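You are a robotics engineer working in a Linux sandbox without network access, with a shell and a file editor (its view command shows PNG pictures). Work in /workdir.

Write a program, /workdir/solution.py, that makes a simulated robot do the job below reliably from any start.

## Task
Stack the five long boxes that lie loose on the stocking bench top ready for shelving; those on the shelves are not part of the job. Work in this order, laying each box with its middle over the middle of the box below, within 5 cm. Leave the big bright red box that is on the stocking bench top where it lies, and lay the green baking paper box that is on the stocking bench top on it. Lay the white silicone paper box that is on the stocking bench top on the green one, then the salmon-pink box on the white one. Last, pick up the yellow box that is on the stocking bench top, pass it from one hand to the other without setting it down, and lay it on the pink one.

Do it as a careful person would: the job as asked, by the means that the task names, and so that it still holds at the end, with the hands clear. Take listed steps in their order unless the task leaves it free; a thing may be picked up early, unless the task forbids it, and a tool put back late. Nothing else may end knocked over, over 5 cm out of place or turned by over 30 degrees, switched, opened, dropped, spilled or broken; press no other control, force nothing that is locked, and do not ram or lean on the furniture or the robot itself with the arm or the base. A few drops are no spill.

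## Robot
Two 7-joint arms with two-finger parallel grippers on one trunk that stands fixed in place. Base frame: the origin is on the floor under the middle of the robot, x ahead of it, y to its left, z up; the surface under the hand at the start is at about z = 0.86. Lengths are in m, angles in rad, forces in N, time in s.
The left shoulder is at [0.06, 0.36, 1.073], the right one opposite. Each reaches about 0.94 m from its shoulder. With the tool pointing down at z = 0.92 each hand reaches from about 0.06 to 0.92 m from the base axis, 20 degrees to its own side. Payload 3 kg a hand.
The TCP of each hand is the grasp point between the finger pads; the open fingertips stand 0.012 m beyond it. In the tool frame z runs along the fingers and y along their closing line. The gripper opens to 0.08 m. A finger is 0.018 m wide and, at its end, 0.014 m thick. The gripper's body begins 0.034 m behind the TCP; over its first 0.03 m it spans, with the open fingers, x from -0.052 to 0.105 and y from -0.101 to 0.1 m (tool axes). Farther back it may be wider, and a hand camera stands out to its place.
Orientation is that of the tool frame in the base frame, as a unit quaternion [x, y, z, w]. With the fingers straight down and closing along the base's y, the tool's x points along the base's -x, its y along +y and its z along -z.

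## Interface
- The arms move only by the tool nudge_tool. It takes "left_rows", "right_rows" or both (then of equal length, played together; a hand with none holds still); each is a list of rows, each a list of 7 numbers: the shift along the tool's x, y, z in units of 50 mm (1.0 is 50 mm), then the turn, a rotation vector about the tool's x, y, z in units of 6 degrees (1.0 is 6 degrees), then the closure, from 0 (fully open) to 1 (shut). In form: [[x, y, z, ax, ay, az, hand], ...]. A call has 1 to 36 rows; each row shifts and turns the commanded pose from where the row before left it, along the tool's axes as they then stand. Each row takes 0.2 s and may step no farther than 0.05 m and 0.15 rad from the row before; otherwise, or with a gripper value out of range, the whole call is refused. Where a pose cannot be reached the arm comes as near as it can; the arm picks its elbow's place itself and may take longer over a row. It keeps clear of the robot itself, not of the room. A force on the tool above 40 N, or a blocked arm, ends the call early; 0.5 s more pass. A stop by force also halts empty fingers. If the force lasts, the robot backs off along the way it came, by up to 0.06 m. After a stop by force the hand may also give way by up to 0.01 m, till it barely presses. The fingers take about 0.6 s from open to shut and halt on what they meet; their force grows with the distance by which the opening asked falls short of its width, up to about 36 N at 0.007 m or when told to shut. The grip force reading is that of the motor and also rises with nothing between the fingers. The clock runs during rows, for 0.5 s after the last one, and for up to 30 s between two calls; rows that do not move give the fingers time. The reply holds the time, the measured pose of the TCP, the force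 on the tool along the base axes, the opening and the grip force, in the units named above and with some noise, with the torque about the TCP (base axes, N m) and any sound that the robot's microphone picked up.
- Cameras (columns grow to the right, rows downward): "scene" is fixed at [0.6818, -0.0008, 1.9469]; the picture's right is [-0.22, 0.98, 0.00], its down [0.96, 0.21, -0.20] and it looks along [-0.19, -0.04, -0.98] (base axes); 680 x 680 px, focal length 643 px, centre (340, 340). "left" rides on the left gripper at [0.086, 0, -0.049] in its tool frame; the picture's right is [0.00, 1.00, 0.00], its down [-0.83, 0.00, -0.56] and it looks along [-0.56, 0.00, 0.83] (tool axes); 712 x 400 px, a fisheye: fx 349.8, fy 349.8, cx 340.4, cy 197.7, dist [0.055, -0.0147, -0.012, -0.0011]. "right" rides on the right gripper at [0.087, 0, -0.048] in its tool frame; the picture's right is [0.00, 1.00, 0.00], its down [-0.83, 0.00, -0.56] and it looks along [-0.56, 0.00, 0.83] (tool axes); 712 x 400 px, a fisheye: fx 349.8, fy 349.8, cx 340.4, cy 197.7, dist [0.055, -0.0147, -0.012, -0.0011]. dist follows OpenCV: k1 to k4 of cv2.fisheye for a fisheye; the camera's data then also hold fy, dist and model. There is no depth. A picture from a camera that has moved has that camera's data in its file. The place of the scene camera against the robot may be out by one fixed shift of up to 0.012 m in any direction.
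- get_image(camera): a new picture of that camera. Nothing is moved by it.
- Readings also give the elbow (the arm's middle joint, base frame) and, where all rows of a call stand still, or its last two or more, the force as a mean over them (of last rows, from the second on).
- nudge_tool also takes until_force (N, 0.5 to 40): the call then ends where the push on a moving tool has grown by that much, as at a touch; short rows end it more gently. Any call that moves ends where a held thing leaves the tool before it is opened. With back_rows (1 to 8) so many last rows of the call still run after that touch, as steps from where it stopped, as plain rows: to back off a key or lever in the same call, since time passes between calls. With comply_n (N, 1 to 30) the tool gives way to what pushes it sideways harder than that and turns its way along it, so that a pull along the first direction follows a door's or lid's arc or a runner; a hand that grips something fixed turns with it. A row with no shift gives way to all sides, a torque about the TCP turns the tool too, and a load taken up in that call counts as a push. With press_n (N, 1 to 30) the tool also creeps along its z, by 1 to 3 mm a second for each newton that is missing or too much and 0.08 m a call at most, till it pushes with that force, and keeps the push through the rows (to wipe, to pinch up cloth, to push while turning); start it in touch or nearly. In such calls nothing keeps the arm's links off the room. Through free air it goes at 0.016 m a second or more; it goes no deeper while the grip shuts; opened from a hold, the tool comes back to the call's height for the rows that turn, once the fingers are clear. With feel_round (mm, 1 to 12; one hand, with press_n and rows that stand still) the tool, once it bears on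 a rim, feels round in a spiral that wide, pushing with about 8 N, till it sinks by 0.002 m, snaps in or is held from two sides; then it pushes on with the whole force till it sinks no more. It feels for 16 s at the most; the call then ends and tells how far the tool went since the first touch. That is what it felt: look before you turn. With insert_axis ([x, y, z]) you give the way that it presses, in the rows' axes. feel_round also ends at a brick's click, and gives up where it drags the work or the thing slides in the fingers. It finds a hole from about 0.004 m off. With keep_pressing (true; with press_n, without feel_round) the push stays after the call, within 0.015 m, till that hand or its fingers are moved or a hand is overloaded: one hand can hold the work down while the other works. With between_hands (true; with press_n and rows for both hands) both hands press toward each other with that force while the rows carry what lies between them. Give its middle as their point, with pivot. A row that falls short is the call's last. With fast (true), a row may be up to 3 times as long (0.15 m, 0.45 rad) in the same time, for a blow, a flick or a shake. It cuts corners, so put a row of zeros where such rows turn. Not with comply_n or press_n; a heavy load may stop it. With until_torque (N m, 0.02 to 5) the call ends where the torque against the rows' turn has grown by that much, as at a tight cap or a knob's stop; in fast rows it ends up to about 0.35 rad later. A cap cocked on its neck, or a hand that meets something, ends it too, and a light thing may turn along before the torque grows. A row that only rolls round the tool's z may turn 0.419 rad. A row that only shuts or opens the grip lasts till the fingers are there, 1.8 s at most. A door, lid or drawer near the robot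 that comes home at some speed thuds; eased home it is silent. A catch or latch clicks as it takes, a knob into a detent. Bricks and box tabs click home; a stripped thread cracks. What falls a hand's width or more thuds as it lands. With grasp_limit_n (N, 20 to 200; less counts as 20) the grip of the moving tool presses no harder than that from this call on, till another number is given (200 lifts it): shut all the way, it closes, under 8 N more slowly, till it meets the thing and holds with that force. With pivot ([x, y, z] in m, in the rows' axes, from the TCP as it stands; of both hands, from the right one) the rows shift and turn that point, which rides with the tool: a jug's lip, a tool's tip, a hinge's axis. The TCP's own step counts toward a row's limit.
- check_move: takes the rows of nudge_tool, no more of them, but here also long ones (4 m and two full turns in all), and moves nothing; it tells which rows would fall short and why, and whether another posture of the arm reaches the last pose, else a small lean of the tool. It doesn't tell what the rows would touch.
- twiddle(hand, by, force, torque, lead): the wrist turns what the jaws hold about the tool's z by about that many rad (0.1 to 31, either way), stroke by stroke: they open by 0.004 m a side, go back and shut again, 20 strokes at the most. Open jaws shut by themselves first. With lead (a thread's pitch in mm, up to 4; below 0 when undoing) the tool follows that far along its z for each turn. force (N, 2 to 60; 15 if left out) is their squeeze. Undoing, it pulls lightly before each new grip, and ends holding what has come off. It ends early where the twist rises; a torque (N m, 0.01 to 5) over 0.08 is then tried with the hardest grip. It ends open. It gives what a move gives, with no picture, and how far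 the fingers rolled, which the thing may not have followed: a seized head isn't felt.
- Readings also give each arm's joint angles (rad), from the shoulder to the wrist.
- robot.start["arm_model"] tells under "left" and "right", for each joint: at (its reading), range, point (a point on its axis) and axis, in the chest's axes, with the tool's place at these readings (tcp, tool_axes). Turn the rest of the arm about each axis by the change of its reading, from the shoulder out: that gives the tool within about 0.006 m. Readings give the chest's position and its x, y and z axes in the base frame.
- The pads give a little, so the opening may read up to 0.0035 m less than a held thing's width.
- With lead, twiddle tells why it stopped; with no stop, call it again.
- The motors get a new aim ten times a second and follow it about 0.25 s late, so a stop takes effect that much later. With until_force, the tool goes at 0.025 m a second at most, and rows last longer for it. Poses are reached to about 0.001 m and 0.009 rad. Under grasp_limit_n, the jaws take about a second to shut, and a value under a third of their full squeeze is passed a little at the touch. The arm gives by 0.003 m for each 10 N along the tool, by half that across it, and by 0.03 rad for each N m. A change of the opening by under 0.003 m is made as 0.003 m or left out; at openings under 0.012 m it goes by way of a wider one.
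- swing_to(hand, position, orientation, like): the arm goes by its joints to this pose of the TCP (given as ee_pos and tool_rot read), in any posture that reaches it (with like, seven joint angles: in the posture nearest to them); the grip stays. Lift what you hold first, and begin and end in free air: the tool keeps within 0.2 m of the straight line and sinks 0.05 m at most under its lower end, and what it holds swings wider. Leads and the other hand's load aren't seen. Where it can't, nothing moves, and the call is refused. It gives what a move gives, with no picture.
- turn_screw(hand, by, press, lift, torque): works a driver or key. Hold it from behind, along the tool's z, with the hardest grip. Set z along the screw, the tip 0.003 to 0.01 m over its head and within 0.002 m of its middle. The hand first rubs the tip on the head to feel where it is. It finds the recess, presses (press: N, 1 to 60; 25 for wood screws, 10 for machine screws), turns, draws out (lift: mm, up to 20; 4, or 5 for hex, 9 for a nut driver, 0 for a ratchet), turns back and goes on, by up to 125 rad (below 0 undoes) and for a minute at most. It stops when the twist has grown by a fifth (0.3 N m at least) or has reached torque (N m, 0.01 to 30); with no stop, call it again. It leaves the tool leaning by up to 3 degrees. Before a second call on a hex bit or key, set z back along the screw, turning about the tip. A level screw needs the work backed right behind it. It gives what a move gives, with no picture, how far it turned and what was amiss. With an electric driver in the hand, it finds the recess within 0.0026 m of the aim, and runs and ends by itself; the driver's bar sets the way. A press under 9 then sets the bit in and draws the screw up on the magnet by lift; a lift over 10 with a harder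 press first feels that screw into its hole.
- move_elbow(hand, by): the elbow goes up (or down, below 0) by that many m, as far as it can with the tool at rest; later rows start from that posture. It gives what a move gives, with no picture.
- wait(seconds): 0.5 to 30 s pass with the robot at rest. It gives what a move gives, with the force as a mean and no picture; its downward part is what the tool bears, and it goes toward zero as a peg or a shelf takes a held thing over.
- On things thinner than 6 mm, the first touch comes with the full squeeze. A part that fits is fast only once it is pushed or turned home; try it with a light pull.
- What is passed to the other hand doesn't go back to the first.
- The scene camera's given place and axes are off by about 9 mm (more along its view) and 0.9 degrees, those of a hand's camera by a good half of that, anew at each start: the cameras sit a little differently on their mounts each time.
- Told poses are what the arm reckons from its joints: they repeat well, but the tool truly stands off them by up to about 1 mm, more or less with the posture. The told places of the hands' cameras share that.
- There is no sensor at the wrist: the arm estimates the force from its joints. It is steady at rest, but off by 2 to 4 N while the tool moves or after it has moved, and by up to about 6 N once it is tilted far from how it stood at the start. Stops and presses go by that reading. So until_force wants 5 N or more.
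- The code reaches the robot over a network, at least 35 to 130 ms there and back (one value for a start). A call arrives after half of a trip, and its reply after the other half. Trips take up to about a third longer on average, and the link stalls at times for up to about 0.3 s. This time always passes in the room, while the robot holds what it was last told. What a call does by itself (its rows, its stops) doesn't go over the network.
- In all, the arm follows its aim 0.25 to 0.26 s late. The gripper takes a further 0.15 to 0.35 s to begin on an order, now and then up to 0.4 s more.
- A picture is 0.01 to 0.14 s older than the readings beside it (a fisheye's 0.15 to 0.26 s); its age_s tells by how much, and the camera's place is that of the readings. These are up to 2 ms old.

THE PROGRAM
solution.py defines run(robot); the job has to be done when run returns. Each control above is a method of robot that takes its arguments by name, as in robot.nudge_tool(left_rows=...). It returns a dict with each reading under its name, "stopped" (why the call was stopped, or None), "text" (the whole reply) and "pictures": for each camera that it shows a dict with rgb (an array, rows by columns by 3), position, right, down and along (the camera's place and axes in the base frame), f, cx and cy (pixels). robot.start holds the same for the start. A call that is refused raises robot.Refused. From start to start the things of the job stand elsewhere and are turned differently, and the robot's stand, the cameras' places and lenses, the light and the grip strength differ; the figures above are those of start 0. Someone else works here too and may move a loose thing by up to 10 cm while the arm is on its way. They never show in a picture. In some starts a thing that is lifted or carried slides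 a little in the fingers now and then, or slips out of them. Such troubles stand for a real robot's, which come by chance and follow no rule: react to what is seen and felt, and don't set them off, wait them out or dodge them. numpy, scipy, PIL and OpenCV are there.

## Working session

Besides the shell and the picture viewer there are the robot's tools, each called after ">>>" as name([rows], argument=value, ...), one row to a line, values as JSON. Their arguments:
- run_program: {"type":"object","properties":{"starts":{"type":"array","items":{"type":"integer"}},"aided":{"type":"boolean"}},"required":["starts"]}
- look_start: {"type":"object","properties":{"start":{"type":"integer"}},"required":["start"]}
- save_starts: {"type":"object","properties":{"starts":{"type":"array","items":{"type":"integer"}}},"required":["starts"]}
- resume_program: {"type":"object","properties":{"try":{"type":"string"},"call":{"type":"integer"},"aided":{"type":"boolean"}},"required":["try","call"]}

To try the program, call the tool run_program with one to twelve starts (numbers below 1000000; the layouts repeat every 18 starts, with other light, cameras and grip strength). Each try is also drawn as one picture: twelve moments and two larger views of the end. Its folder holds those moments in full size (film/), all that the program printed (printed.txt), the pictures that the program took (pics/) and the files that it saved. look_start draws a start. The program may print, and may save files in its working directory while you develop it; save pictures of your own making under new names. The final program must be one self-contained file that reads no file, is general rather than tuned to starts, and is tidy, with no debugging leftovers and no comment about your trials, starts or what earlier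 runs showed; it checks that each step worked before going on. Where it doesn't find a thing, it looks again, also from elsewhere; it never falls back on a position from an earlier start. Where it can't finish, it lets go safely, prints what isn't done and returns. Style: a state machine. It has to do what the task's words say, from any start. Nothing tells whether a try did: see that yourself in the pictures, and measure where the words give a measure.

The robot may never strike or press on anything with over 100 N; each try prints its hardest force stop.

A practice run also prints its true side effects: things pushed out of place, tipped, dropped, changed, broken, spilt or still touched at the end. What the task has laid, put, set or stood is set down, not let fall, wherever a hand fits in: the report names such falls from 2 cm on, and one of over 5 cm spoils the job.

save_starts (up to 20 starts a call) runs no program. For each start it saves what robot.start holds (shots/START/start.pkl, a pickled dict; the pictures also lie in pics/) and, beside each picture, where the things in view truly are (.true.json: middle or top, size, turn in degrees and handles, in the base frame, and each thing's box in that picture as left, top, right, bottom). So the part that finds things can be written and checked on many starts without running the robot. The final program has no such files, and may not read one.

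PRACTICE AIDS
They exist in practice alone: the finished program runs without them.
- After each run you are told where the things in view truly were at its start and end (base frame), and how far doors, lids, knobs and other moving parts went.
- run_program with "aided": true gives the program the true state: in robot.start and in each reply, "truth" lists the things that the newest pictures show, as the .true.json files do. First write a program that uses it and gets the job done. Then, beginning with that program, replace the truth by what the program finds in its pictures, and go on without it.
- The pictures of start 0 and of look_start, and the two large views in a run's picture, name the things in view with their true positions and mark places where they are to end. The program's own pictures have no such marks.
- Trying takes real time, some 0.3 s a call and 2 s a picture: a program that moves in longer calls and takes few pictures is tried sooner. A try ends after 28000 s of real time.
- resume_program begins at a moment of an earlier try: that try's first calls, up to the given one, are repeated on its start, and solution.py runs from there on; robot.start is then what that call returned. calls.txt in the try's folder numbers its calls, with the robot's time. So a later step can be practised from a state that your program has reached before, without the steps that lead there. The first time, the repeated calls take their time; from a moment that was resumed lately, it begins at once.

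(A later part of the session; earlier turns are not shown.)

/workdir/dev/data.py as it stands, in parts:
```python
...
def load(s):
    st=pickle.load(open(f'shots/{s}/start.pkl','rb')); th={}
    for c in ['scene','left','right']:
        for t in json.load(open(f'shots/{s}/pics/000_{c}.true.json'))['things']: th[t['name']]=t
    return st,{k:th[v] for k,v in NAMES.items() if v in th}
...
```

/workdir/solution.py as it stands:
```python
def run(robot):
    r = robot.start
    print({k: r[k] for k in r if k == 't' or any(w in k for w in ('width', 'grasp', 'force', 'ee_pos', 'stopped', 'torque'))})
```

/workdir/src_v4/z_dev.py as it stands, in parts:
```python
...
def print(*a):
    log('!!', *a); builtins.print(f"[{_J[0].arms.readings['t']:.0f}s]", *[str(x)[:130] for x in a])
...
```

>>> resume_program(try="072_start720014", call=126)

```text
start 720014: the program ran to its end; ended at 210 s after 0 calls; force stops 0; side effects: bench box broken; bench box is still touched; picture: runs/074_start720014/film.png
truly, at the start (base frame, m): baking paper box middle [0.536, -0.255, 0.889], turned -90.0 degrees; zip bag box middle [0.702, -0.31, 0.891], turned 82.0 degrees; silicone paper box middle [0.862, -0.361, 0.885], turned -85.0 degrees; kitchen foil box middle [0.805, 0.13, 0.888], turned -90.0 degrees; cling film box middle [0.685, 0.194, 0.885], turned 88.0 degrees; front carton flap middle [0.944, 0.105, 1.007], turned to 128.0 degrees (shut 0.0, open 150.0); delivery note middle [0.76, 0.32, 0.86], turned -94.0 degrees
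truly, at the end (base frame, m): baking paper box middle [0.704, -0.31, 0.95], turned -98.0 degrees; zip bag box middle [0.702, -0.31, 0.891], turned 82.0 degrees; silicone paper box middle [0.705, -0.308, 1.004], turned -98.0 degrees; kitchen foil box middle [0.705, -0.307, 1.057], turned -99.0 degrees; cling film box middle [0.618, 0.12, 0.952], turned 90.0 degrees; delivery note middle [0.762, 0.32, 0.86], turned -94.0 degrees; ink pad middle [0.57, 0.45, 0.868], turned -90.0 degrees; rubber stamp middle [0.88, 0.315, 0.899], turned -82.0 degrees; front carton flap middle [0.944, 0.105, 1.007], turned to 128.0 degrees (shut 0.0, open 150.0); handle bag roll middle [1.002, 0.107, 0.89], turned -90.0 degrees; clear key middle [0.943, 0.404, 0.901], slid to -0.0 (shut 0.0, open 0.004); handle bag roll middle [1.029, 0.107, 0.935], turned -90.0 degrees; open carton middle [1.055, 0.105, 0.916], turned -90.0 degrees; handle bag roll middle [1.055, 0.105, 0.89], turned -90.0 degrees; print key middle [0.943, 0.462, 0.901], slid to -0.0 (shut 0.0, open 0.004); sponge middle [0.57, 0.6, 0.876]
truly, parts that move: front carton flap turns from 0 (shut) to 150 (open) degrees: 128 at the start, 128 to 128 on the way, 128 at the end; clear key slides from 0 (shut) to 4 (open) mm: -0 at the start, -0 to -0 on the way, -0 at the end; print key slides from 0 (shut) to 4 (open) mm: -0 at the start, -0 to -0 on the way, -0 at the end
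{'stopped': None, 't': 209.8, 'left_ee_pos': [0.6197, 0.1667, 0.9609], 'left_contact_force': [0.8, 0.3, 1.5], 'left_mean force': [0.66, 0.34, 1.47], 'left_ft_torque': [-0.15, 0.1, -0.14], 'left_gripper_width': 0.0797, 'left_grasp_force': 0.0, 'right_ee_pos': [0.6181, 0.0786, 0.9496], 'right_contact_force': [0.7, -0.3, 1.6], 'right_mean force': [0.7, -0.27, 1.59], 'right_ft_torque': [-0.02, -0.02, 0.12], 'right_gripper_width': 0.0452, 'right_grasp_force': 21.4}
```

>>> resume_program(try="072_start720014", call=124)

```text
start 720014: the program ran to its end; ended at 207 s after 0 calls; force stops 0; side effects: bench box is still touched; picture: runs/075_start720014/film.png
truly, at the start (base frame, m): baking paper box middle [0.536, -0.255, 0.889], turned -90.0 degrees; zip bag box middle [0.702, -0.31, 0.891], turned 82.0 degrees; silicone paper box middle [0.862, -0.361, 0.885], turned -85.0 degrees; kitchen foil box middle [0.805, 0.13, 0.888], turned -90.0 degrees; cling film box middle [0.685, 0.194, 0.885], turned 88.0 degrees; front carton flap middle [0.944, 0.105, 1.007], turned to 128.0 degrees (shut 0.0, open 150.0); delivery note middle [0.76, 0.32, 0.86], turned -94.0 degrees
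truly, at the end (base frame, m): baking paper box middle [0.704, -0.31, 0.95], turned -98.0 degrees; zip bag box middle [0.702, -0.31, 0.891], turned 82.0 degrees; silicone paper box middle [0.705, -0.308, 1.004], turned -98.0 degrees; kitchen foil box middle [0.705, -0.307, 1.057], turned -99.0 degrees; cling film box middle [0.62, 0.12, 0.953], turned 90.0 degrees; delivery note middle [0.762, 0.32, 0.86], turned -94.0 degrees; ink pad middle [0.57, 0.45, 0.868], turned -90.0 degrees; rubber stamp middle [0.88, 0.315, 0.899], turned -82.0 degrees; front carton flap middle [0.944, 0.105, 1.007], turned to 128.0 degrees (shut 0.0, open 150.0); handle bag roll middle [1.002, 0.107, 0.89], turned -90.0 degrees; clear key middle [0.943, 0.404, 0.901], slid to -0.0 (shut 0.0, open 0.004); handle bag roll middle [1.029, 0.107, 0.935], turned -90.0 degrees; open carton middle [1.055, 0.105, 0.916], turned -90.0 degrees; handle bag roll middle [1.055, 0.105, 0.89], turned -90.0 degrees; print key middle [0.943, 0.462, 0.901], slid to -0.0 (shut 0.0, open 0.004); sponge middle [0.57, 0.6, 0.876]
truly, parts that move: front carton flap turns from 0 (shut) to 150 (open) degrees: 128 at the start, 128 to 128 on the way, 128 at the end; right cupboard door turns from 0 (shut) to 105 (open) degrees: 0 at the start, 0 to 0 on the way, 0 at the end; right carton flap turns from 0 (shut) to 150 (open) degrees: 112 at the start, 112 to 112 on the way, 112 at the end; left carton flap turns from 0 (shut) to 150 (open) degrees: 108 at the start, 108 to 108 on the way, 108 at the end; clear key slides from 0 (shut) to 4 (open) mm: -0 at the start, -0 to -0 on the way, -0 at the end; left cupboard door turns from 0 (shut) to 105 (open) degrees: 0 at the start, 0 to 0 on the way, 0 at the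 end; top bench drawer slides from 0 (shut) to 400 (open) mm: 0 at the start, 0 to 0 on the way, 0 at the end; print key slides from 0 (shut) to 4 (open) mm: -0 at the start, -0 to -0 on the way, -0 at the end
{'stopped': None, 't': 206.7, 'left_ee_pos': [0.6198, 0.1669, 0.9608], 'left_contact_force': [0.0, -0.4, -0.2], 'left_mean force': [-0.02, -0.25, -0.47], 'left_ft_torque': [0.0, -0.02, -0.03], 'left_gripper_width': 0.0472, 'left_grasp_force': 20.8, 'right_ee_pos': [0.6184, 0.0787, 0.95], 'right_contact_force': [-0.3, 1.0, 2.0], 'right_mean force': [-0.3, 1.0, 2.05], 'right_ft_torque': [-0.17, -0.16, 0.22], 'right_gripper_width': 0.0587, 'right_grasp_force': 0.0}
```

```bash
cd /workdir && cat > dev/t_swap.py <<'EOF'
import glob,pickle,numpy as np
rows=[]
for f in sorted(glob.glob('runs/*/calls.pkl')):
    try: calls=pickle.load(open(f,'rb'))
    except Exception as e: continue
    prev=None
    for k,kw,r in calls:
        if k=='nudge_tool' and 'left_rows' in kw and 'right_rows' in kw and prev and all(abs(x)<1e-9 for row in kw['left_rows'] for x in row[:6]):
            L,R=[[row[6] for row in kw[h+'_rows']] for h in ('left','right')]
            if L[-1]!=R[-1]:
                giver,taker=('left','right') if L[-1]==0 else ('right','left')
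                rows.append((f.split('/')[1],L,R,round(r['t']-prev['t'],1),prev[giver+'_grasp_force'],prev[giver+'_gripper_width'],prev[taker+'_gripper_width'],r[taker+'_grasp_force'],r[taker+'_gripper_width']))
        if 't' in r and 'left_grasp_force' in r: prev=r
print(len(rows))
rows2=[r for r in rows if len(r[1])==2]
for r in rows:
    if len(r[1])!=2: print(r)
a=np.array([r[3:] for r in rows2]); print(len(a)); print(np.percentile(a,[0,5,25,50,75,95,100],axis=0))
for r in sorted(rows2,key=lambda r:-(r[4]+r[7]))[:14]: print(r)
EOF
python3 dev/t_swap.py
```

```text
128
128
[[ 1.6      15.6       0.0482    0.0581    0.1       0.045   ]
 [ 1.9      16.335     0.0488    0.0586   16.935     0.047935]
 [ 2.3      17.3       0.049     0.0588   17.8       0.0489  ]
 [ 2.7      18.3       0.049     0.0589   18.5       0.049   ]
 [ 2.9      19.725     0.049     0.059325 19.7       0.049   ]
 [ 3.165    21.8       0.0492    0.0605   21.7       0.0493  ]
 [ 3.4      22.7       0.0493    0.0607   22.7       0.0493  ]]
('030_start202', [1.0, 0.0], [1.0, 1.0], 2.6, 22.1, 0.049, 0.0588, 22.7, 0.0489)
('028_start67', [1.0, 0.0], [1.0, 1.0], 2.8, 22.3, 0.049, 0.0589, 22.2, 0.0488)
('028_start69', [1.0, 0.0], [1.0, 1.0], 1.7, 22.7, 0.049, 0.0589, 21.8, 0.049)
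('031_start231', [1.0, 0.0], [1.0, 1.0], 1.6, 21.8, 0.049, 0.0589, 22.2, 0.049)
('065_start1999', [1.0, 0.0], [1.0, 1.0], 2.5, 21.8, 0.049, 0.0588, 22.2, 0.049)
('037_start321', [1.0, 0.0], [1.0, 1.0], 1.8, 22.2, 0.0487, 0.0585, 21.6, 0.0482)
('027_start37', [1.0, 0.0], [1.0, 1.0], 2.5, 22.0, 0.0491, 0.0589, 21.7, 0.0491)
('034_start306', [1.0, 0.0], [1.0, 1.0], 1.8, 21.8, 0.0489, 0.0588, 21.7, 0.0478)
('029_start72', [1.0, 0.0], [1.0, 1.0], 2.1, 21.2, 0.0491, 0.059, 21.2, 0.0491)
('031_start210', [1.0, 0.0], [1.0, 1.0], 2.5, 20.7, 0.049, 0.0589, 21.7, 0.049)
('033_start287', [1.0, 0.0], [1.0, 1.0], 2.5, 21.1, 0.049, 0.0588, 20.8, 0.049)
('028_start71', [1.0, 0.0], [1.0, 1.0], 3.0, 20.5, 0.049, 0.0589, 21.1, 0.049)
('034_start300', [1.0, 0.0], [1.0, 1.0], 3.0, 20.4, 0.049, 0.06, 20.6, 0.049)
('028_start56', [1.0, 0.0], [1.0, 1.0], 2.8, 20.4, 0.049, 0.0591, 20.5, 0.049)
```

```bash
cd /workdir && cat >> dev/t_swap.py <<'EOF'
print('dented')
for r in rows2:
    if min(r[5],r[8])<0.0487: print(r)
# widths in single-hand holds over time
print('holds')
NOM={0.049:'yw',0.054:'p',0.057:'g'}
for f in sorted(glob.glob('runs/*/calls.pkl')):
    if f<'runs/020': continue
    try: calls=pickle.load(open(f,'rb'))
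    except Exception as e: continue
    for h in ('left','right'):
        seq=[]
        for i,(k,kw,r) in enumerate(calls+[('x',{}, {'t':0,h+'_grasp_force':0,h+'_gripper_width':0})]):
            if h+'_grasp_force' not in r: continue
            if r[h+'_grasp_force']>10 and r[h+'_gripper_width']>0.04: seq.append((i,r[h+'_gripper_width'],r[h+'_grasp_force']))
            elif seq:
                w=np.array([s[1] for s in seq]); nom=min(NOM,key=lambda n:abs(n-w[0]))
                if w.min()<nom-0.0007: print(f.split('/')[1],h,NOM[nom],seq[0][0],[round(x*1000,1) for x in w][:12],max(s[2] for s in seq))
                seq=[]
EOF
python3 dev/t_swap.py | sed -n '/dented/,$p' | cut -c1-200 | head -70
```

```text
dented
('027_start27', [1.0, 0.0], [1.0, 1.0], 3.2, 19.6, 0.0487, 0.06, 18.1, 0.0485)
('027_start42', [1.0, 0.0], [1.0, 1.0], 2.7, 17.5, 0.0482, 0.059, 17.2, 0.047)
('028_start61', [1.0, 0.0], [1.0, 1.0], 2.7, 17.7, 0.0486, 0.0587, 18.2, 0.0491)
('029_start86', [1.0, 0.0], [1.0, 1.0], 2.9, 17.6, 0.049, 0.0598, 17.1, 0.0483)
('030_start198', [1.0, 0.0], [1.0, 1.0], 2.2, 18.6, 0.049, 0.0587, 17.8, 0.0485)
('031_start211', [1.0, 1.0], [1.0, 0.0], 2.4, 18.6, 0.0489, 0.0606, 19.4, 0.0483)
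('031_start229', [1.0, 0.0], [1.0, 1.0], 3.2, 17.7, 0.0488, 0.0589, 20.1, 0.0469)
('031_start230', [1.0, 0.0], [1.0, 1.0], 3.2, 20.0, 0.0486, 0.0591, 20.1, 0.0477)
('032_start254', [1.0, 0.0], [1.0, 1.0], 2.7, 19.0, 0.0488, 0.0591, 18.2, 0.0485)
('032_start258', [1.0, 0.0], [1.0, 1.0], 2.9, 19.3, 0.0492, 0.0597, 18.5, 0.0485)
('033_start284', [1.0, 0.0], [1.0, 1.0], 2.5, 18.0, 0.0486, 0.0587, 19.2, 0.0482)
('034_start302', [1.0, 0.0], [1.0, 1.0], 2.3, 17.4, 0.049, 0.0605, 19.8, 0.0479)
('034_start305', [1.0, 0.0], [1.0, 1.0], 2.9, 20.4, 0.0488, 0.0607, 19.1, 0.0486)
('034_start306', [1.0, 0.0], [1.0, 1.0], 1.8, 21.8, 0.0489, 0.0588, 21.7, 0.0478)
('037_start314', [1.0, 0.0], [1.0, 1.0], 2.8, 17.9, 0.049, 0.0594, 17.8, 0.0486)
('037_start319', [1.0, 0.0], [1.0, 1.0], 2.5, 20.3, 0.0489, 0.0588, 19.1, 0.048)
('037_start321', [1.0, 0.0], [1.0, 1.0], 1.8, 22.2, 0.0487, 0.0585, 21.6, 0.0482)
('046_start302', [1.0, 0.0], [1.0, 1.0], 2.1, 17.3, 0.049, 0.0591, 18.1, 0.0476)
('047_start311', [1.0, 0.0], [1.0, 1.0], 2.1, 19.4, 0.0489, 0.0594, 19.4, 0.0486)
('065_start2005', [1.0, 0.0], [1.0, 1.0], 2.5, 20.1, 0.049, 0.0587, 19.2, 0.0486)
('065_start2023', [1.0, 0.0], [1.0, 1.0], 2.2, 16.9, 0.0491, 0.0588, 0.1, 0.045)
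holds
027_start27 right yw 236 [np.float64(48.2), np.float64(48.2), np.float64(48.2), np.float64(48.2), np.float64(48.2), np.float64(48.2)] 20.5
027_start42 left yw 75 [np.float64(48.2), np.float64(48.2), np.float64(48.2), np.float64(48.2), np.float64(48.2), np.float64(48.2), np.float64(48.2), np.float64(48.2)] 18.4
027_start42 right g 53 [np.float64(58.1), np.float64(57.1), np.float64(55.7), np.float64(55.7), np.float64(55.7), np.float64(53.0)] 18.3
027_start42 right yw 86 [np.float64(47.0), np.float64(47.0), np.float64(47.0), np.float64(47.0), np.float64(47.0), np.float64(47.0), np.float64(47.0), np.float64(47.0), np.float64(46.8)] 18.0
030_start204 right g 67 [np.float64(58.5), np.float64(58.5), np.float64(58.5), np.float64(58.5), np.float64(58.5), np.float64(55.4)] 16.8
030_start207 right g 53 [np.float64(58.1), np.float64(58.1), np.float64(58.1), np.float64(58.1), np.float64(58.1), np.float64(54.5)] 18.2
031_start214 right g 11 [np.float64(56.2), np.float64(56.2), np.float64(56.2), np.float64(56.2), np.float64(56.2), np.float64(56.2)] 18.1
031_start229 right yw 131 [np.float64(46.9), np.float64(46.9), np.float64(46.9), np.float64(46.9), np.float64(46.9), np.float64(46.9), np.float64(46.9), np.float64(46.9), np.float64(46.9)] 21.1
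031_start230 right yw 128 [np.float64(47.7), np.float64(47.7), np.float64(47.7), np.float64(47.7), np.float64(47.7)] 20.5
031_start230 right yw 144 [np.float64(47.7), np.float64(47.7)] 18.4
031_start230 right yw 158 [np.float64(47.7), np.float64(47.7), np.float64(47.7), np.float64(47.7), np.float64(47.7), np.float64(47.7)] 18.3
032_start254 right yw 46 [np.float64(48.5), np.float64(48.2), np.float64(48.2), np.float64(48.2), np.float64(48.2), np.float64(48.2)] 18.9
032_start258 right yw 153 [np.float64(48.5), np.float64(48.5), np.float64(48.5), np.float64(48.5), np.float64(48.5), np.float64(48.5), np.float64(48.5), np.float64(48.5), np.float64(48.2)] 19.4
032_start261 right g 53 [np.float64(58.3), np.float64(58.3), np.float64(58.0), np.float64(57.3), np.float64(57.3), np.float64(54.2)] 17.9
033_start284 right yw 198 [np.float64(48.2), np.float64(48.2), np.float64(48.2), np.float64(48.2), np.float64(48.2)] 19.2
033_start284 right yw 214 [np.float64(48.2), np.float64(48.2), np.float64(48.2), np.float64(48.2), np.float64(48.2), np.float64(48.2)] 19.4
034_start302 right yw 105 [np.float64(47.9), np.float64(47.9), np.float64(47.9), np.float64(47.9), np.float64(47.9), np.float64(47.9), np.float64(47.9), np.float64(47.9), np.float64(47.9)] 20.5
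034_start305 right yw 32 [np.float64(48.4), np.float64(48.2), np.float64(48.2), np.float64(48.2), np.float64(48.2), np.float64(48.2)] 18.2
034_start306 right yw 154 [np.float64(47.8), np.float64(47.8), np.float64(47.8), np.float64(47.8), np.float64(47.8), np.float64(47.8), np.float64(47.8), np.float64(47.8), np.float64(47.8)] 22.4
037_start312 right p 64 [np.float64(52.9), np.float64(50.8), np.float64(50.8), np.float64(50.8), np.float64(50.8), np.float64(49.0)] 18.0
037_start312 right g 85 [np.float64(58.2), np.float64(56.1), np.float64(55.0), np.float64(55.0), np.float64(55.0), np.float64(53.9)] 18.1
037_start319 right yw 86 [np.float64(48.0), np.float64(48.0), np.float64(48.0), np.float64(48.0), np.float64(48.0), np.float64(48.0), np.float64(48.0), np.float64(48.0), np.float64(48.0)] 20.1
037_start321 right yw 103 [np.float64(48.2), np.float64(48.2), np.float64(48.2), np.float64(48.2), np.float64(48.2), np.float64(48.2), np.float64(48.2), np.float64(48.2), np.float64(48.2)] 22.8
046_start302 right yw 202 [np.float64(47.6), np.float64(47.6), np.float64(47.6), np.float64(47.6), np.float64(47.6), np.float64(47.6), np.float64(47.6), np.float64(47.6), np.float64(47.6)] 18.4
046_start305 left p 111 [np.float64(53.6), np.float64(53.1), np.float64(53.1), np.float64(53.1), np.float64(53.1)] 18.9
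046_start305 right yw 32 [np.float64(48.4), np.float64(48.2), np.float64(48.2), np.float64(48.2), np.float64(48.2), np.float64(48.1)] 18.1
046_start305 right yw 89 [np.float64(47.9), np.float64(47.9), np.float64(47.9), np.float64(47.9), np.float64(47.9), np.float64(47.9)] 18.8
065_start1999 right p 184 [np.float64(53.1), np.float64(52.6), np.float64(52.4), np.float64(52.4), np.float64(52.4), np.float64(49.0)] 21.7
065_start2003 right p 181 [np.float64(53.2), np.float64(53.2), np.float64(53.2), np.float64(53.2), np.float64(53.2), np.float64(49.0)] 17.2
065_start2007 right g 121 [np.float64(58.0), np.float64(55.1), np.float64(55.1), np.float64(55.1), np.float64(55.1), np.float64(54.0)] 17.4
065_start2023 right yw 365 [np.float64(48.2), np.float64(48.2), np.float64(48.2)] 17.1
065_start2023 right yw 388 [np.float64(48.3), np.float64(48.0), np.float64(48.0), np.float64(48.0), np.float64(48.0)] 21.6
065_start2023 right yw 406 [np.float64(48.2), np.float64(48.2), np.float64(48.2), np.float64(48.2), np.float64(48.2), np.float64(48.2)] 17.5
068_start2007 right g 53 [np.float64(58.0), np.float64(54.7), np.float64(54.0), np.float64(54.0), np.float64(54.0)] 17.3
```

>>> resume_program(try="072_start720014", call=114)

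```text
start 720014: the program ran to its end; ended at 191 s after 0 calls; force stops 0; side effects: bench box is still touched; picture: runs/076_start720014/film.png
truly, at the start (base frame, m): baking paper box middle [0.536, -0.255, 0.889], turned -90.0 degrees; zip bag box middle [0.702, -0.31, 0.891], turned 82.0 degrees; silicone paper box middle [0.862, -0.361, 0.885], turned -85.0 degrees; kitchen foil box middle [0.805, 0.13, 0.888], turned -90.0 degrees; cling film box middle [0.685, 0.194, 0.885], turned 88.0 degrees; front carton flap middle [0.944, 0.105, 1.007], turned to 128.0 degrees (shut 0.0, open 150.0); delivery note middle [0.76, 0.32, 0.86], turned -94.0 degrees
truly, at the end (base frame, m): baking paper box middle [0.704, -0.31, 0.95], turned -98.0 degrees; zip bag box middle [0.702, -0.31, 0.891], turned 82.0 degrees; silicone paper box middle [0.705, -0.308, 1.004], turned -98.0 degrees; kitchen foil box middle [0.705, -0.307, 1.057], turned -99.0 degrees; cling film box middle [0.64, 0.145, 0.885], turned 91.0 degrees; delivery note middle [0.762, 0.32, 0.86], turned -94.0 degrees; top bench drawer middle [0.681, 0.402, 0.728], slid to 0.0 (shut 0.0, open 0.4); rubber stamp middle [0.88, 0.315, 0.899], turned -82.0 degrees; ink pad middle [0.57, 0.45, 0.868], turned -90.0 degrees; front carton flap middle [0.944, 0.105, 1.007], turned to 128.0 degrees (shut 0.0, open 150.0); clear key middle [0.943, 0.404, 0.901], slid to -0.0 (shut 0.0, open 0.004); handle bag roll middle [1.002, 0.107, 0.89], turned -90.0 degrees; handle bag roll middle [1.029, 0.107, 0.935], turned -90.0 degrees; print key middle [0.943, 0.462, 0.901], slid to -0.0 (shut 0.0, open 0.004); sponge middle [0.57, 0.6, 0.876]; station power switch middle [0.983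, 0.431, 0.901], turned to 12.0 degrees (shut -12.0, open 12.0)
truly, parts that move: front carton flap turns from 0 (shut) to 150 (open) degrees: 128 at the start, 128 to 128 on the way, 128 at the end; right cupboard door turns from 0 (shut) to 105 (open) degrees: 0 at the start, 0 to 0 on the way, 0 at the end; right carton flap turns from 0 (shut) to 150 (open) degrees: 112 at the start, 112 to 112 on the way, 112 at the end; left carton flap turns from 0 (shut) to 150 (open) degrees: 108 at the start, 108 to 108 on the way, 108 at the end; clear key slides from 0 (shut) to 4 (open) mm: -0 at the start, -0 to -0 on the way, -0 at the end; left cupboard door turns from 0 (shut) to 105 (open) degrees: 0 at the start, 0 to 0 on the way, 0 at the end; top bench drawer slides from 0 (shut) to 400 (open) mm: 0 at the start, 0 to 0 on the way, 0 at the end; print key slides from 0 (shut) to 4 (open) mm: -0 at the start, -0 to -0 on the way, -0 at the end
{'stopped': None, 't': 190.8, 'left_ee_pos': [0.639, 0.1924, 0.8914], 'left_contact_force': [-0.9, -0.3, 2.0], 'left_mean force': [-1.39, -0.47, 2.19], 'left_ft_torque': [0.13, -0.25, 0.01], 'left_gripper_width': 0.0472, 'left_grasp_force': 20.9, 'right_ee_pos': [0.3697, -0.5811, 1.1985], 'right_contact_force': [2.4, -1.2, -0.5], 'right_mean force': [2.4, -1.2, -0.53], 'right_ft_torque': [0.24, 0.19, -0.03], 'right_gripper_width': 0.0796, 'right_grasp_force': 0.0}
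```

>>> resume_program(try="072_start720014", call=94)

```text
start 720014: the program ran to its end; ended at 154 s after 0 calls; force stops 0; side effects: bench box is still touched; picture: runs/077_start720014/film.png
truly, at the start (base frame, m): baking paper box middle [0.536, -0.255, 0.889], turned -90.0 degrees; zip bag box middle [0.702, -0.31, 0.891], turned 82.0 degrees; silicone paper box middle [0.862, -0.361, 0.885], turned -85.0 degrees; kitchen foil box middle [0.805, 0.13, 0.888], turned -90.0 degrees; cling film box middle [0.685, 0.194, 0.885], turned 88.0 degrees; front carton flap middle [0.944, 0.105, 1.007], turned to 128.0 degrees (shut 0.0, open 150.0); delivery note middle [0.76, 0.32, 0.86], turned -94.0 degrees
truly, at the end (base frame, m): baking paper box middle [0.704, -0.31, 0.95], turned -98.0 degrees; zip bag box middle [0.702, -0.31, 0.891], turned 82.0 degrees; silicone paper box middle [0.705, -0.308, 1.004], turned -98.0 degrees; kitchen foil box middle [0.705, -0.307, 1.057], turned -99.0 degrees; cling film box middle [0.687, 0.193, 0.885], turned 88.0 degrees; delivery note middle [0.762, 0.32, 0.86], turned -94.0 degrees; rubber stamp middle [0.88, 0.315, 0.899], turned -82.0 degrees; top bench drawer middle [0.681, 0.402, 0.728], slid to 0.0 (shut 0.0, open 0.4); ink pad middle [0.57, 0.45, 0.868], turned -90.0 degrees; clear key middle [0.943, 0.404, 0.901], slid to -0.0 (shut 0.0, open 0.004); front carton flap middle [0.944, 0.105, 1.007], turned to 128.0 degrees (shut 0.0, open 150.0); print key middle [0.943, 0.462, 0.901], slid to -0.0 (shut 0.0, open 0.004); handle bag roll middle [1.002, 0.107, 0.89], turned -90.0 degrees; station power switch middle [0.983, 0.431, 0.901], turned to 12.0 degrees (shut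 -12.0, open 12.0); handle bag roll middle [1.029, 0.107, 0.935], turned -90.0 degrees; kitchen scale tare button middle [0.86, 0.569, 0.879], slid to -0.0 (shut 0.0, open 0.002)
truly, parts that move: front carton flap turns from 0 (shut) to 150 (open) degrees: 128 at the start, 128 to 128 on the way, 128 at the end; right cupboard door turns from 0 (shut) to 105 (open) degrees: 0 at the start, 0 to 0 on the way, 0 at the end; right carton flap turns from 0 (shut) to 150 (open) degrees: 112 at the start, 112 to 112 on the way, 112 at the end; left carton flap turns from 0 (shut) to 150 (open) degrees: 108 at the start, 108 to 108 on the way, 108 at the end; clear key slides from 0 (shut) to 4 (open) mm: -0 at the start, -0 to -0 on the way, -0 at the end; left cupboard door turns from 0 (shut) to 105 (open) degrees: 0 at the start, 0 to 0 on the way, 0 at the end; top bench drawer slides from 0 (shut) to 400 (open) mm: 0 at the start, 0 to 0 on the way, 0 at the end; print key slides from 0 (shut) to 4 (open) mm: -0 at the start, -0 to -0 on the way, -0 at the end
{'stopped': None, 't': 153.9, 'left_ee_pos': [0.6886, 0.2399, 0.8915], 'left_contact_force': [-2.5, 0.0, 2.6], 'left_mean force': [-1.83, -0.28, 2.29], 'left_ft_torque': [0.02, 0.0, -0.02], 'left_gripper_width': 0.0477, 'left_grasp_force': 20.1, 'right_ee_pos': [0.3699, -0.5801, 1.1984], 'right_contact_force': [-0.4, -0.8, 1.6], 'right_mean force': [-0.5, -0.77, 1.65], 'right_ft_torque': [0.15, -0.04, -0.01], 'right_gripper_width': 0.0796, 'right_grasp_force': 0.0}
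```

>>> resume_program(try="072_start720014", call=95)

```text
start 720014: the program ran to its end; ended at 156 s after 0 calls; force stops 0; side effects: bench box is still touched; picture: runs/078_start720014/film.png
truly, at the start (base frame, m): baking paper box middle [0.536, -0.255, 0.889], turned -90.0 degrees; zip bag box middle [0.702, -0.31, 0.891], turned 82.0 degrees; silicone paper box middle [0.862, -0.361, 0.885], turned -85.0 degrees; kitchen foil box middle [0.805, 0.13, 0.888], turned -90.0 degrees; cling film box middle [0.685, 0.194, 0.885], turned 88.0 degrees; front carton flap middle [0.944, 0.105, 1.007], turned to 128.0 degrees (shut 0.0, open 150.0); delivery note middle [0.76, 0.32, 0.86], turned -94.0 degrees
truly, at the end (base frame, m): baking paper box middle [0.704, -0.31, 0.95], turned -98.0 degrees; zip bag box middle [0.702, -0.31, 0.891], turned 82.0 degrees; silicone paper box middle [0.705, -0.308, 1.004], turned -98.0 degrees; kitchen foil box middle [0.705, -0.307, 1.057], turned -99.0 degrees; cling film box middle [0.686, 0.194, 0.915], turned 88.0 degrees; delivery note middle [0.762, 0.32, 0.86], turned -94.0 degrees; rubber stamp middle [0.88, 0.315, 0.899], turned -82.0 degrees; top bench drawer middle [0.681, 0.402, 0.728], slid to 0.0 (shut 0.0, open 0.4); ink pad middle [0.57, 0.45, 0.868], turned -90.0 degrees; front carton flap middle [0.944, 0.105, 1.007], turned to 128.0 degrees (shut 0.0, open 150.0); clear key middle [0.943, 0.404, 0.901], slid to -0.0 (shut 0.0, open 0.004); print key middle [0.943, 0.462, 0.901], slid to -0.0 (shut 0.0, open 0.004); handle bag roll middle [1.002, 0.107, 0.89], turned -90.0 degrees; station power switch middle [0.983, 0.431, 0.901], turned to 12.0 degrees (shut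 -12.0, open 12.0); handle bag roll middle [1.029, 0.107, 0.935], turned -90.0 degrees; kitchen scale tare button middle [0.86, 0.569, 0.879], slid to -0.0 (shut 0.0, open 0.002)
truly, parts that move: front carton flap turns from 0 (shut) to 150 (open) degrees: 128 at the start, 128 to 128 on the way, 128 at the end; top bench drawer slides from 0 (shut) to 400 (open) mm: 0 at the start, 0 to 0 on the way, 0 at the end; clear key slides from 0 (shut) to 4 (open) mm: -0 at the start, -0 to -0 on the way, -0 at the end; print key slides from 0 (shut) to 4 (open) mm: -0 at the start, -0 to -0 on the way, -0 at the end; station power switch turns from -12 (shut) to 12 (open) degrees: 12 at the start, 12 to 12 on the way, 12 at the end; kitchen scale tare button slides from 0 (shut) to 2 (open) mm: -0 at the start, -0 to -0 on the way, -0 at the end
{'stopped': None, 't': 155.7, 'left_ee_pos': [0.688, 0.24, 0.9217], 'left_contact_force': [-0.6, 0.4, -2.3], 'left_ft_torque': [0.0, -0.15, -0.04], 'left_gripper_width': 0.0475, 'left_grasp_force': 19.8, 'right_ee_pos': [0.3699, -0.5805, 1.1982], 'right_contact_force': [-0.5, -0.7, 1.7], 'right_ft_torque': [0.15, -0.05, -0.02], 'right_gripper_width': 0.0796, 'right_grasp_force': 0.0}
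```

```bash
cd /workdir && cat > dev/probe_shut.py <<'EOF'
def run(robot):
    h='left'
    def go(*ws):
        r=robot.nudge_tool(**{h+'_rows':[[0.0]*6+[1-w/0.08] for w in ws]},grasp_limit_n=20)
        return r
    def show(n,r,t0): return f"{n} {r[h+'_gripper_width']*1000:.1f}/{r[h+'_grasp_force']:.0f}/{r['t']-t0:.1f}s"
    for name,pre,ask in (('53->47',0.053,0.047),('59->47',0.059,0.047),('53->0',0.053,0),('59->0',0.059,0),('80->47',0.08,0.047),('80->0',0.08,0)):
        out=[]
        for i in range(4):
            a=go(pre,pre); r=go(ask,ask); out.append(show(f"[{a[h+'_gripper_width']*1000:.1f}]",r,a['t']))
        print(name,' '.join(out))
EOF
cp dev/probe_shut.py solution.py
```

```text
(no output)
```

>>> resume_program(try="072_start720014", call=93)

```text
start 720014: the program ran to its end; ended at 221 s after 48 calls; force stops 0; side effects: bench box is still touched; picture: runs/079_start720014/film.png
truly, at the start (base frame, m): baking paper box middle [0.536, -0.255, 0.889], turned -90.0 degrees; zip bag box middle [0.702, -0.31, 0.891], turned 82.0 degrees; silicone paper box middle [0.862, -0.361, 0.885], turned -85.0 degrees; kitchen foil box middle [0.805, 0.13, 0.888], turned -90.0 degrees; cling film box middle [0.685, 0.194, 0.885], turned 88.0 degrees; front carton flap middle [0.944, 0.105, 1.007], turned to 128.0 degrees (shut 0.0, open 150.0); delivery note middle [0.76, 0.32, 0.86], turned -94.0 degrees
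truly, at the end (base frame, m): baking paper box middle [0.704, -0.31, 0.95], turned -98.0 degrees; zip bag box middle [0.702, -0.31, 0.891], turned 82.0 degrees; silicone paper box middle [0.705, -0.308, 1.004], turned -98.0 degrees; kitchen foil box middle [0.705, -0.307, 1.057], turned -99.0 degrees; cling film box middle [0.687, 0.192, 0.885], turned 88.0 degrees; delivery note middle [0.762, 0.32, 0.86], turned -94.0 degrees; rubber stamp middle [0.88, 0.315, 0.899], turned -82.0 degrees; top bench drawer middle [0.681, 0.402, 0.728], slid to 0.0 (shut 0.0, open 0.4); ink pad middle [0.57, 0.45, 0.868], turned -90.0 degrees; clear key middle [0.943, 0.404, 0.901], slid to -0.0 (shut 0.0, open 0.004); front carton flap middle [0.944, 0.105, 1.007], turned to 128.0 degrees (shut 0.0, open 150.0); print key middle [0.943, 0.462, 0.901], slid to -0.0 (shut 0.0, open 0.004); handle bag roll middle [1.002, 0.107, 0.89], turned -90.0 degrees; station power switch middle [0.983, 0.431, 0.901], turned to 12.0 degrees (shut -12.0, open 12.0); handle bag roll middle [1.029, 0.107, 0.935], turned -90.0 degrees; kitchen scale tare button middle [0.86, 0.569, 0.879], slid to -0.0 (shut 0.0, open 0.002)
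truly, parts that move: front carton flap turns from 0 (shut) to 150 (open) degrees: 128 at the start, 128 to 128 on the way, 128 at the end; right cupboard door turns from 0 (shut) to 105 (open) degrees: 0 at the start, 0 to 0 on the way, 0 at the end; right carton flap turns from 0 (shut) to 150 (open) degrees: 112 at the start, 112 to 112 on the way, 112 at the end; left carton flap turns from 0 (shut) to 150 (open) degrees: 108 at the start, 108 to 108 on the way, 108 at the end; clear key slides from 0 (shut) to 4 (open) mm: -0 at the start, -0 to -0 on the way, -0 at the end; left cupboard door turns from 0 (shut) to 105 (open) degrees: 0 at the start, 0 to 0 on the way, 0 at the end; top bench drawer slides from 0 (shut) to 400 (open) mm: 0 at the start, 0 to 0 on the way, 0 at the end; print key slides from 0 (shut) to 4 (open) mm: -0 at the start, -0 to -0 on the way, -0 at the end
53->47 [52.7] 49.5/6/1.2s [52.6] 49.5/6/1.4s [52.6] 49.5/7/1.2s [52.6] 49.5/6/1.2s
59->47 [58.5] 49.5/6/1.4s [58.5] 49.5/6/1.4s [58.5] 49.5/6/1.2s [58.5] 49.5/6/1.4s
53->0 [52.6] 47.3/20/1.9s [53.3] 46.6/22/1.9s [52.7] 46.6/22/1.9s [52.6] 46.6/22/1.9s
59->0 [58.7] 46.4/22/1.9s [58.5] 46.4/22/1.9s [59.4] 46.4/23/1.9s [59.4] 46.4/22/1.9s
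80->47 [79.9] 47.5/1/1.4s [79.9] 47.5/1/1.4s [79.9] 47.5/1/1.3s [79.9] 47.5/1/1.4s
80->0 [79.9] 46.4/22/1.9s [79.9] 46.4/22/1.9s [79.9] 46.4/22/1.9s [79.9] 46.4/21/2.1s
```

```bash
cd /workdir && ls && ls dev src && cat dev/build.sh && dev/build.sh clean && md5sum solution.py dev/solution_v5.py && wc -l solution.py
```

```text
__pycache__
dev
pics
runs
shots
solution.py
src
src_v1
src_v2
src_v3
src_v4
start0
dev:
a.png
b.png
base.py
build.sh
c1.txt
c2.txt
c3.txt
c4.txt
clean.py
clean_old.py
col.py
col2.py
data.py
e1.py
edit1.py
edit10.py
edit11.py
edit12.py
edit2.py
edit3.py
edit4.py
edit5.py
edit6.py
edit7.py
edit8.py
edit9.py
insp.pkl
insp.py
list.py
m0.png
m1.png
m2.png
mont.py
montage.py
probe_chk.py
probe_flip.py
probe_grip.py
probe_pull.py
probe_pull2.py
probe_read.py
probe_shut.py
probe_unfold.py
reg_new.pkl
reg_old.pkl
replay.py
sag.pkl
sag28.pkl
sag30.pkl
slips049.png
solution_v2.py
solution_v3.py
solution_v4.py
solution_v5.py
sub.py
sum.py
t1.py
t15.py
t_arm.py
t_band.py
t_beside.py
t_carton.py
t_carton2.py
t_carton3.py
t_carton4.py
t_carton5.py
t_faces.py
t_fall.py
t_front.py
t_grips.py
t_held.py
t_hold.py
t_hold2.py
t_insp.py
t_insp2.py
t_insp3.py
t_insp4.py
t_moved.py
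t_nocarton.py
t_notice.py
t_over.py
t_paper.py
t_plan.py
t_plan_old.py
t_r9.py
t_r9b.py
t_r9c.py
t_rate.py
t_reg.py
t_reg2.py
t_roll.py
t_sag.py
t_sag2.py
t_scene.py
t_side.py
t_slip.py
t_swap.py
t_tip.py
t_why.py
t_x.py
x_roll.py
x_stroke.py

src:
a_head.py
b_vision.py
c_body.py
d_plan.py
e_job.py
z_dev.py
#!/bin/bash
cd /workdir; cat src/[a-e]_*.py > dev/clean.py
if [ "$1" = clean ]; then cp dev/clean.py solution.py; else cat dev/clean.py src/z_dev.py | sed "s/^_INJECT = 0/_INJECT = ${1:-0}/; s/^_MEDDLE = 0/_MEDDLE = ${2:-0}/; s/^_UPSET = 0/_UPSET = ${3:-0}/" > solution.py; fi
python3 -m py_compile solution.py && wc -l solution.py
1937 solution.py
7b8ab1c4acfc7b3692fff729299a7ff1  solution.py
7b8ab1c4acfc7b3692fff729299a7ff1  dev/solution_v5.py
1937 solution.py
```

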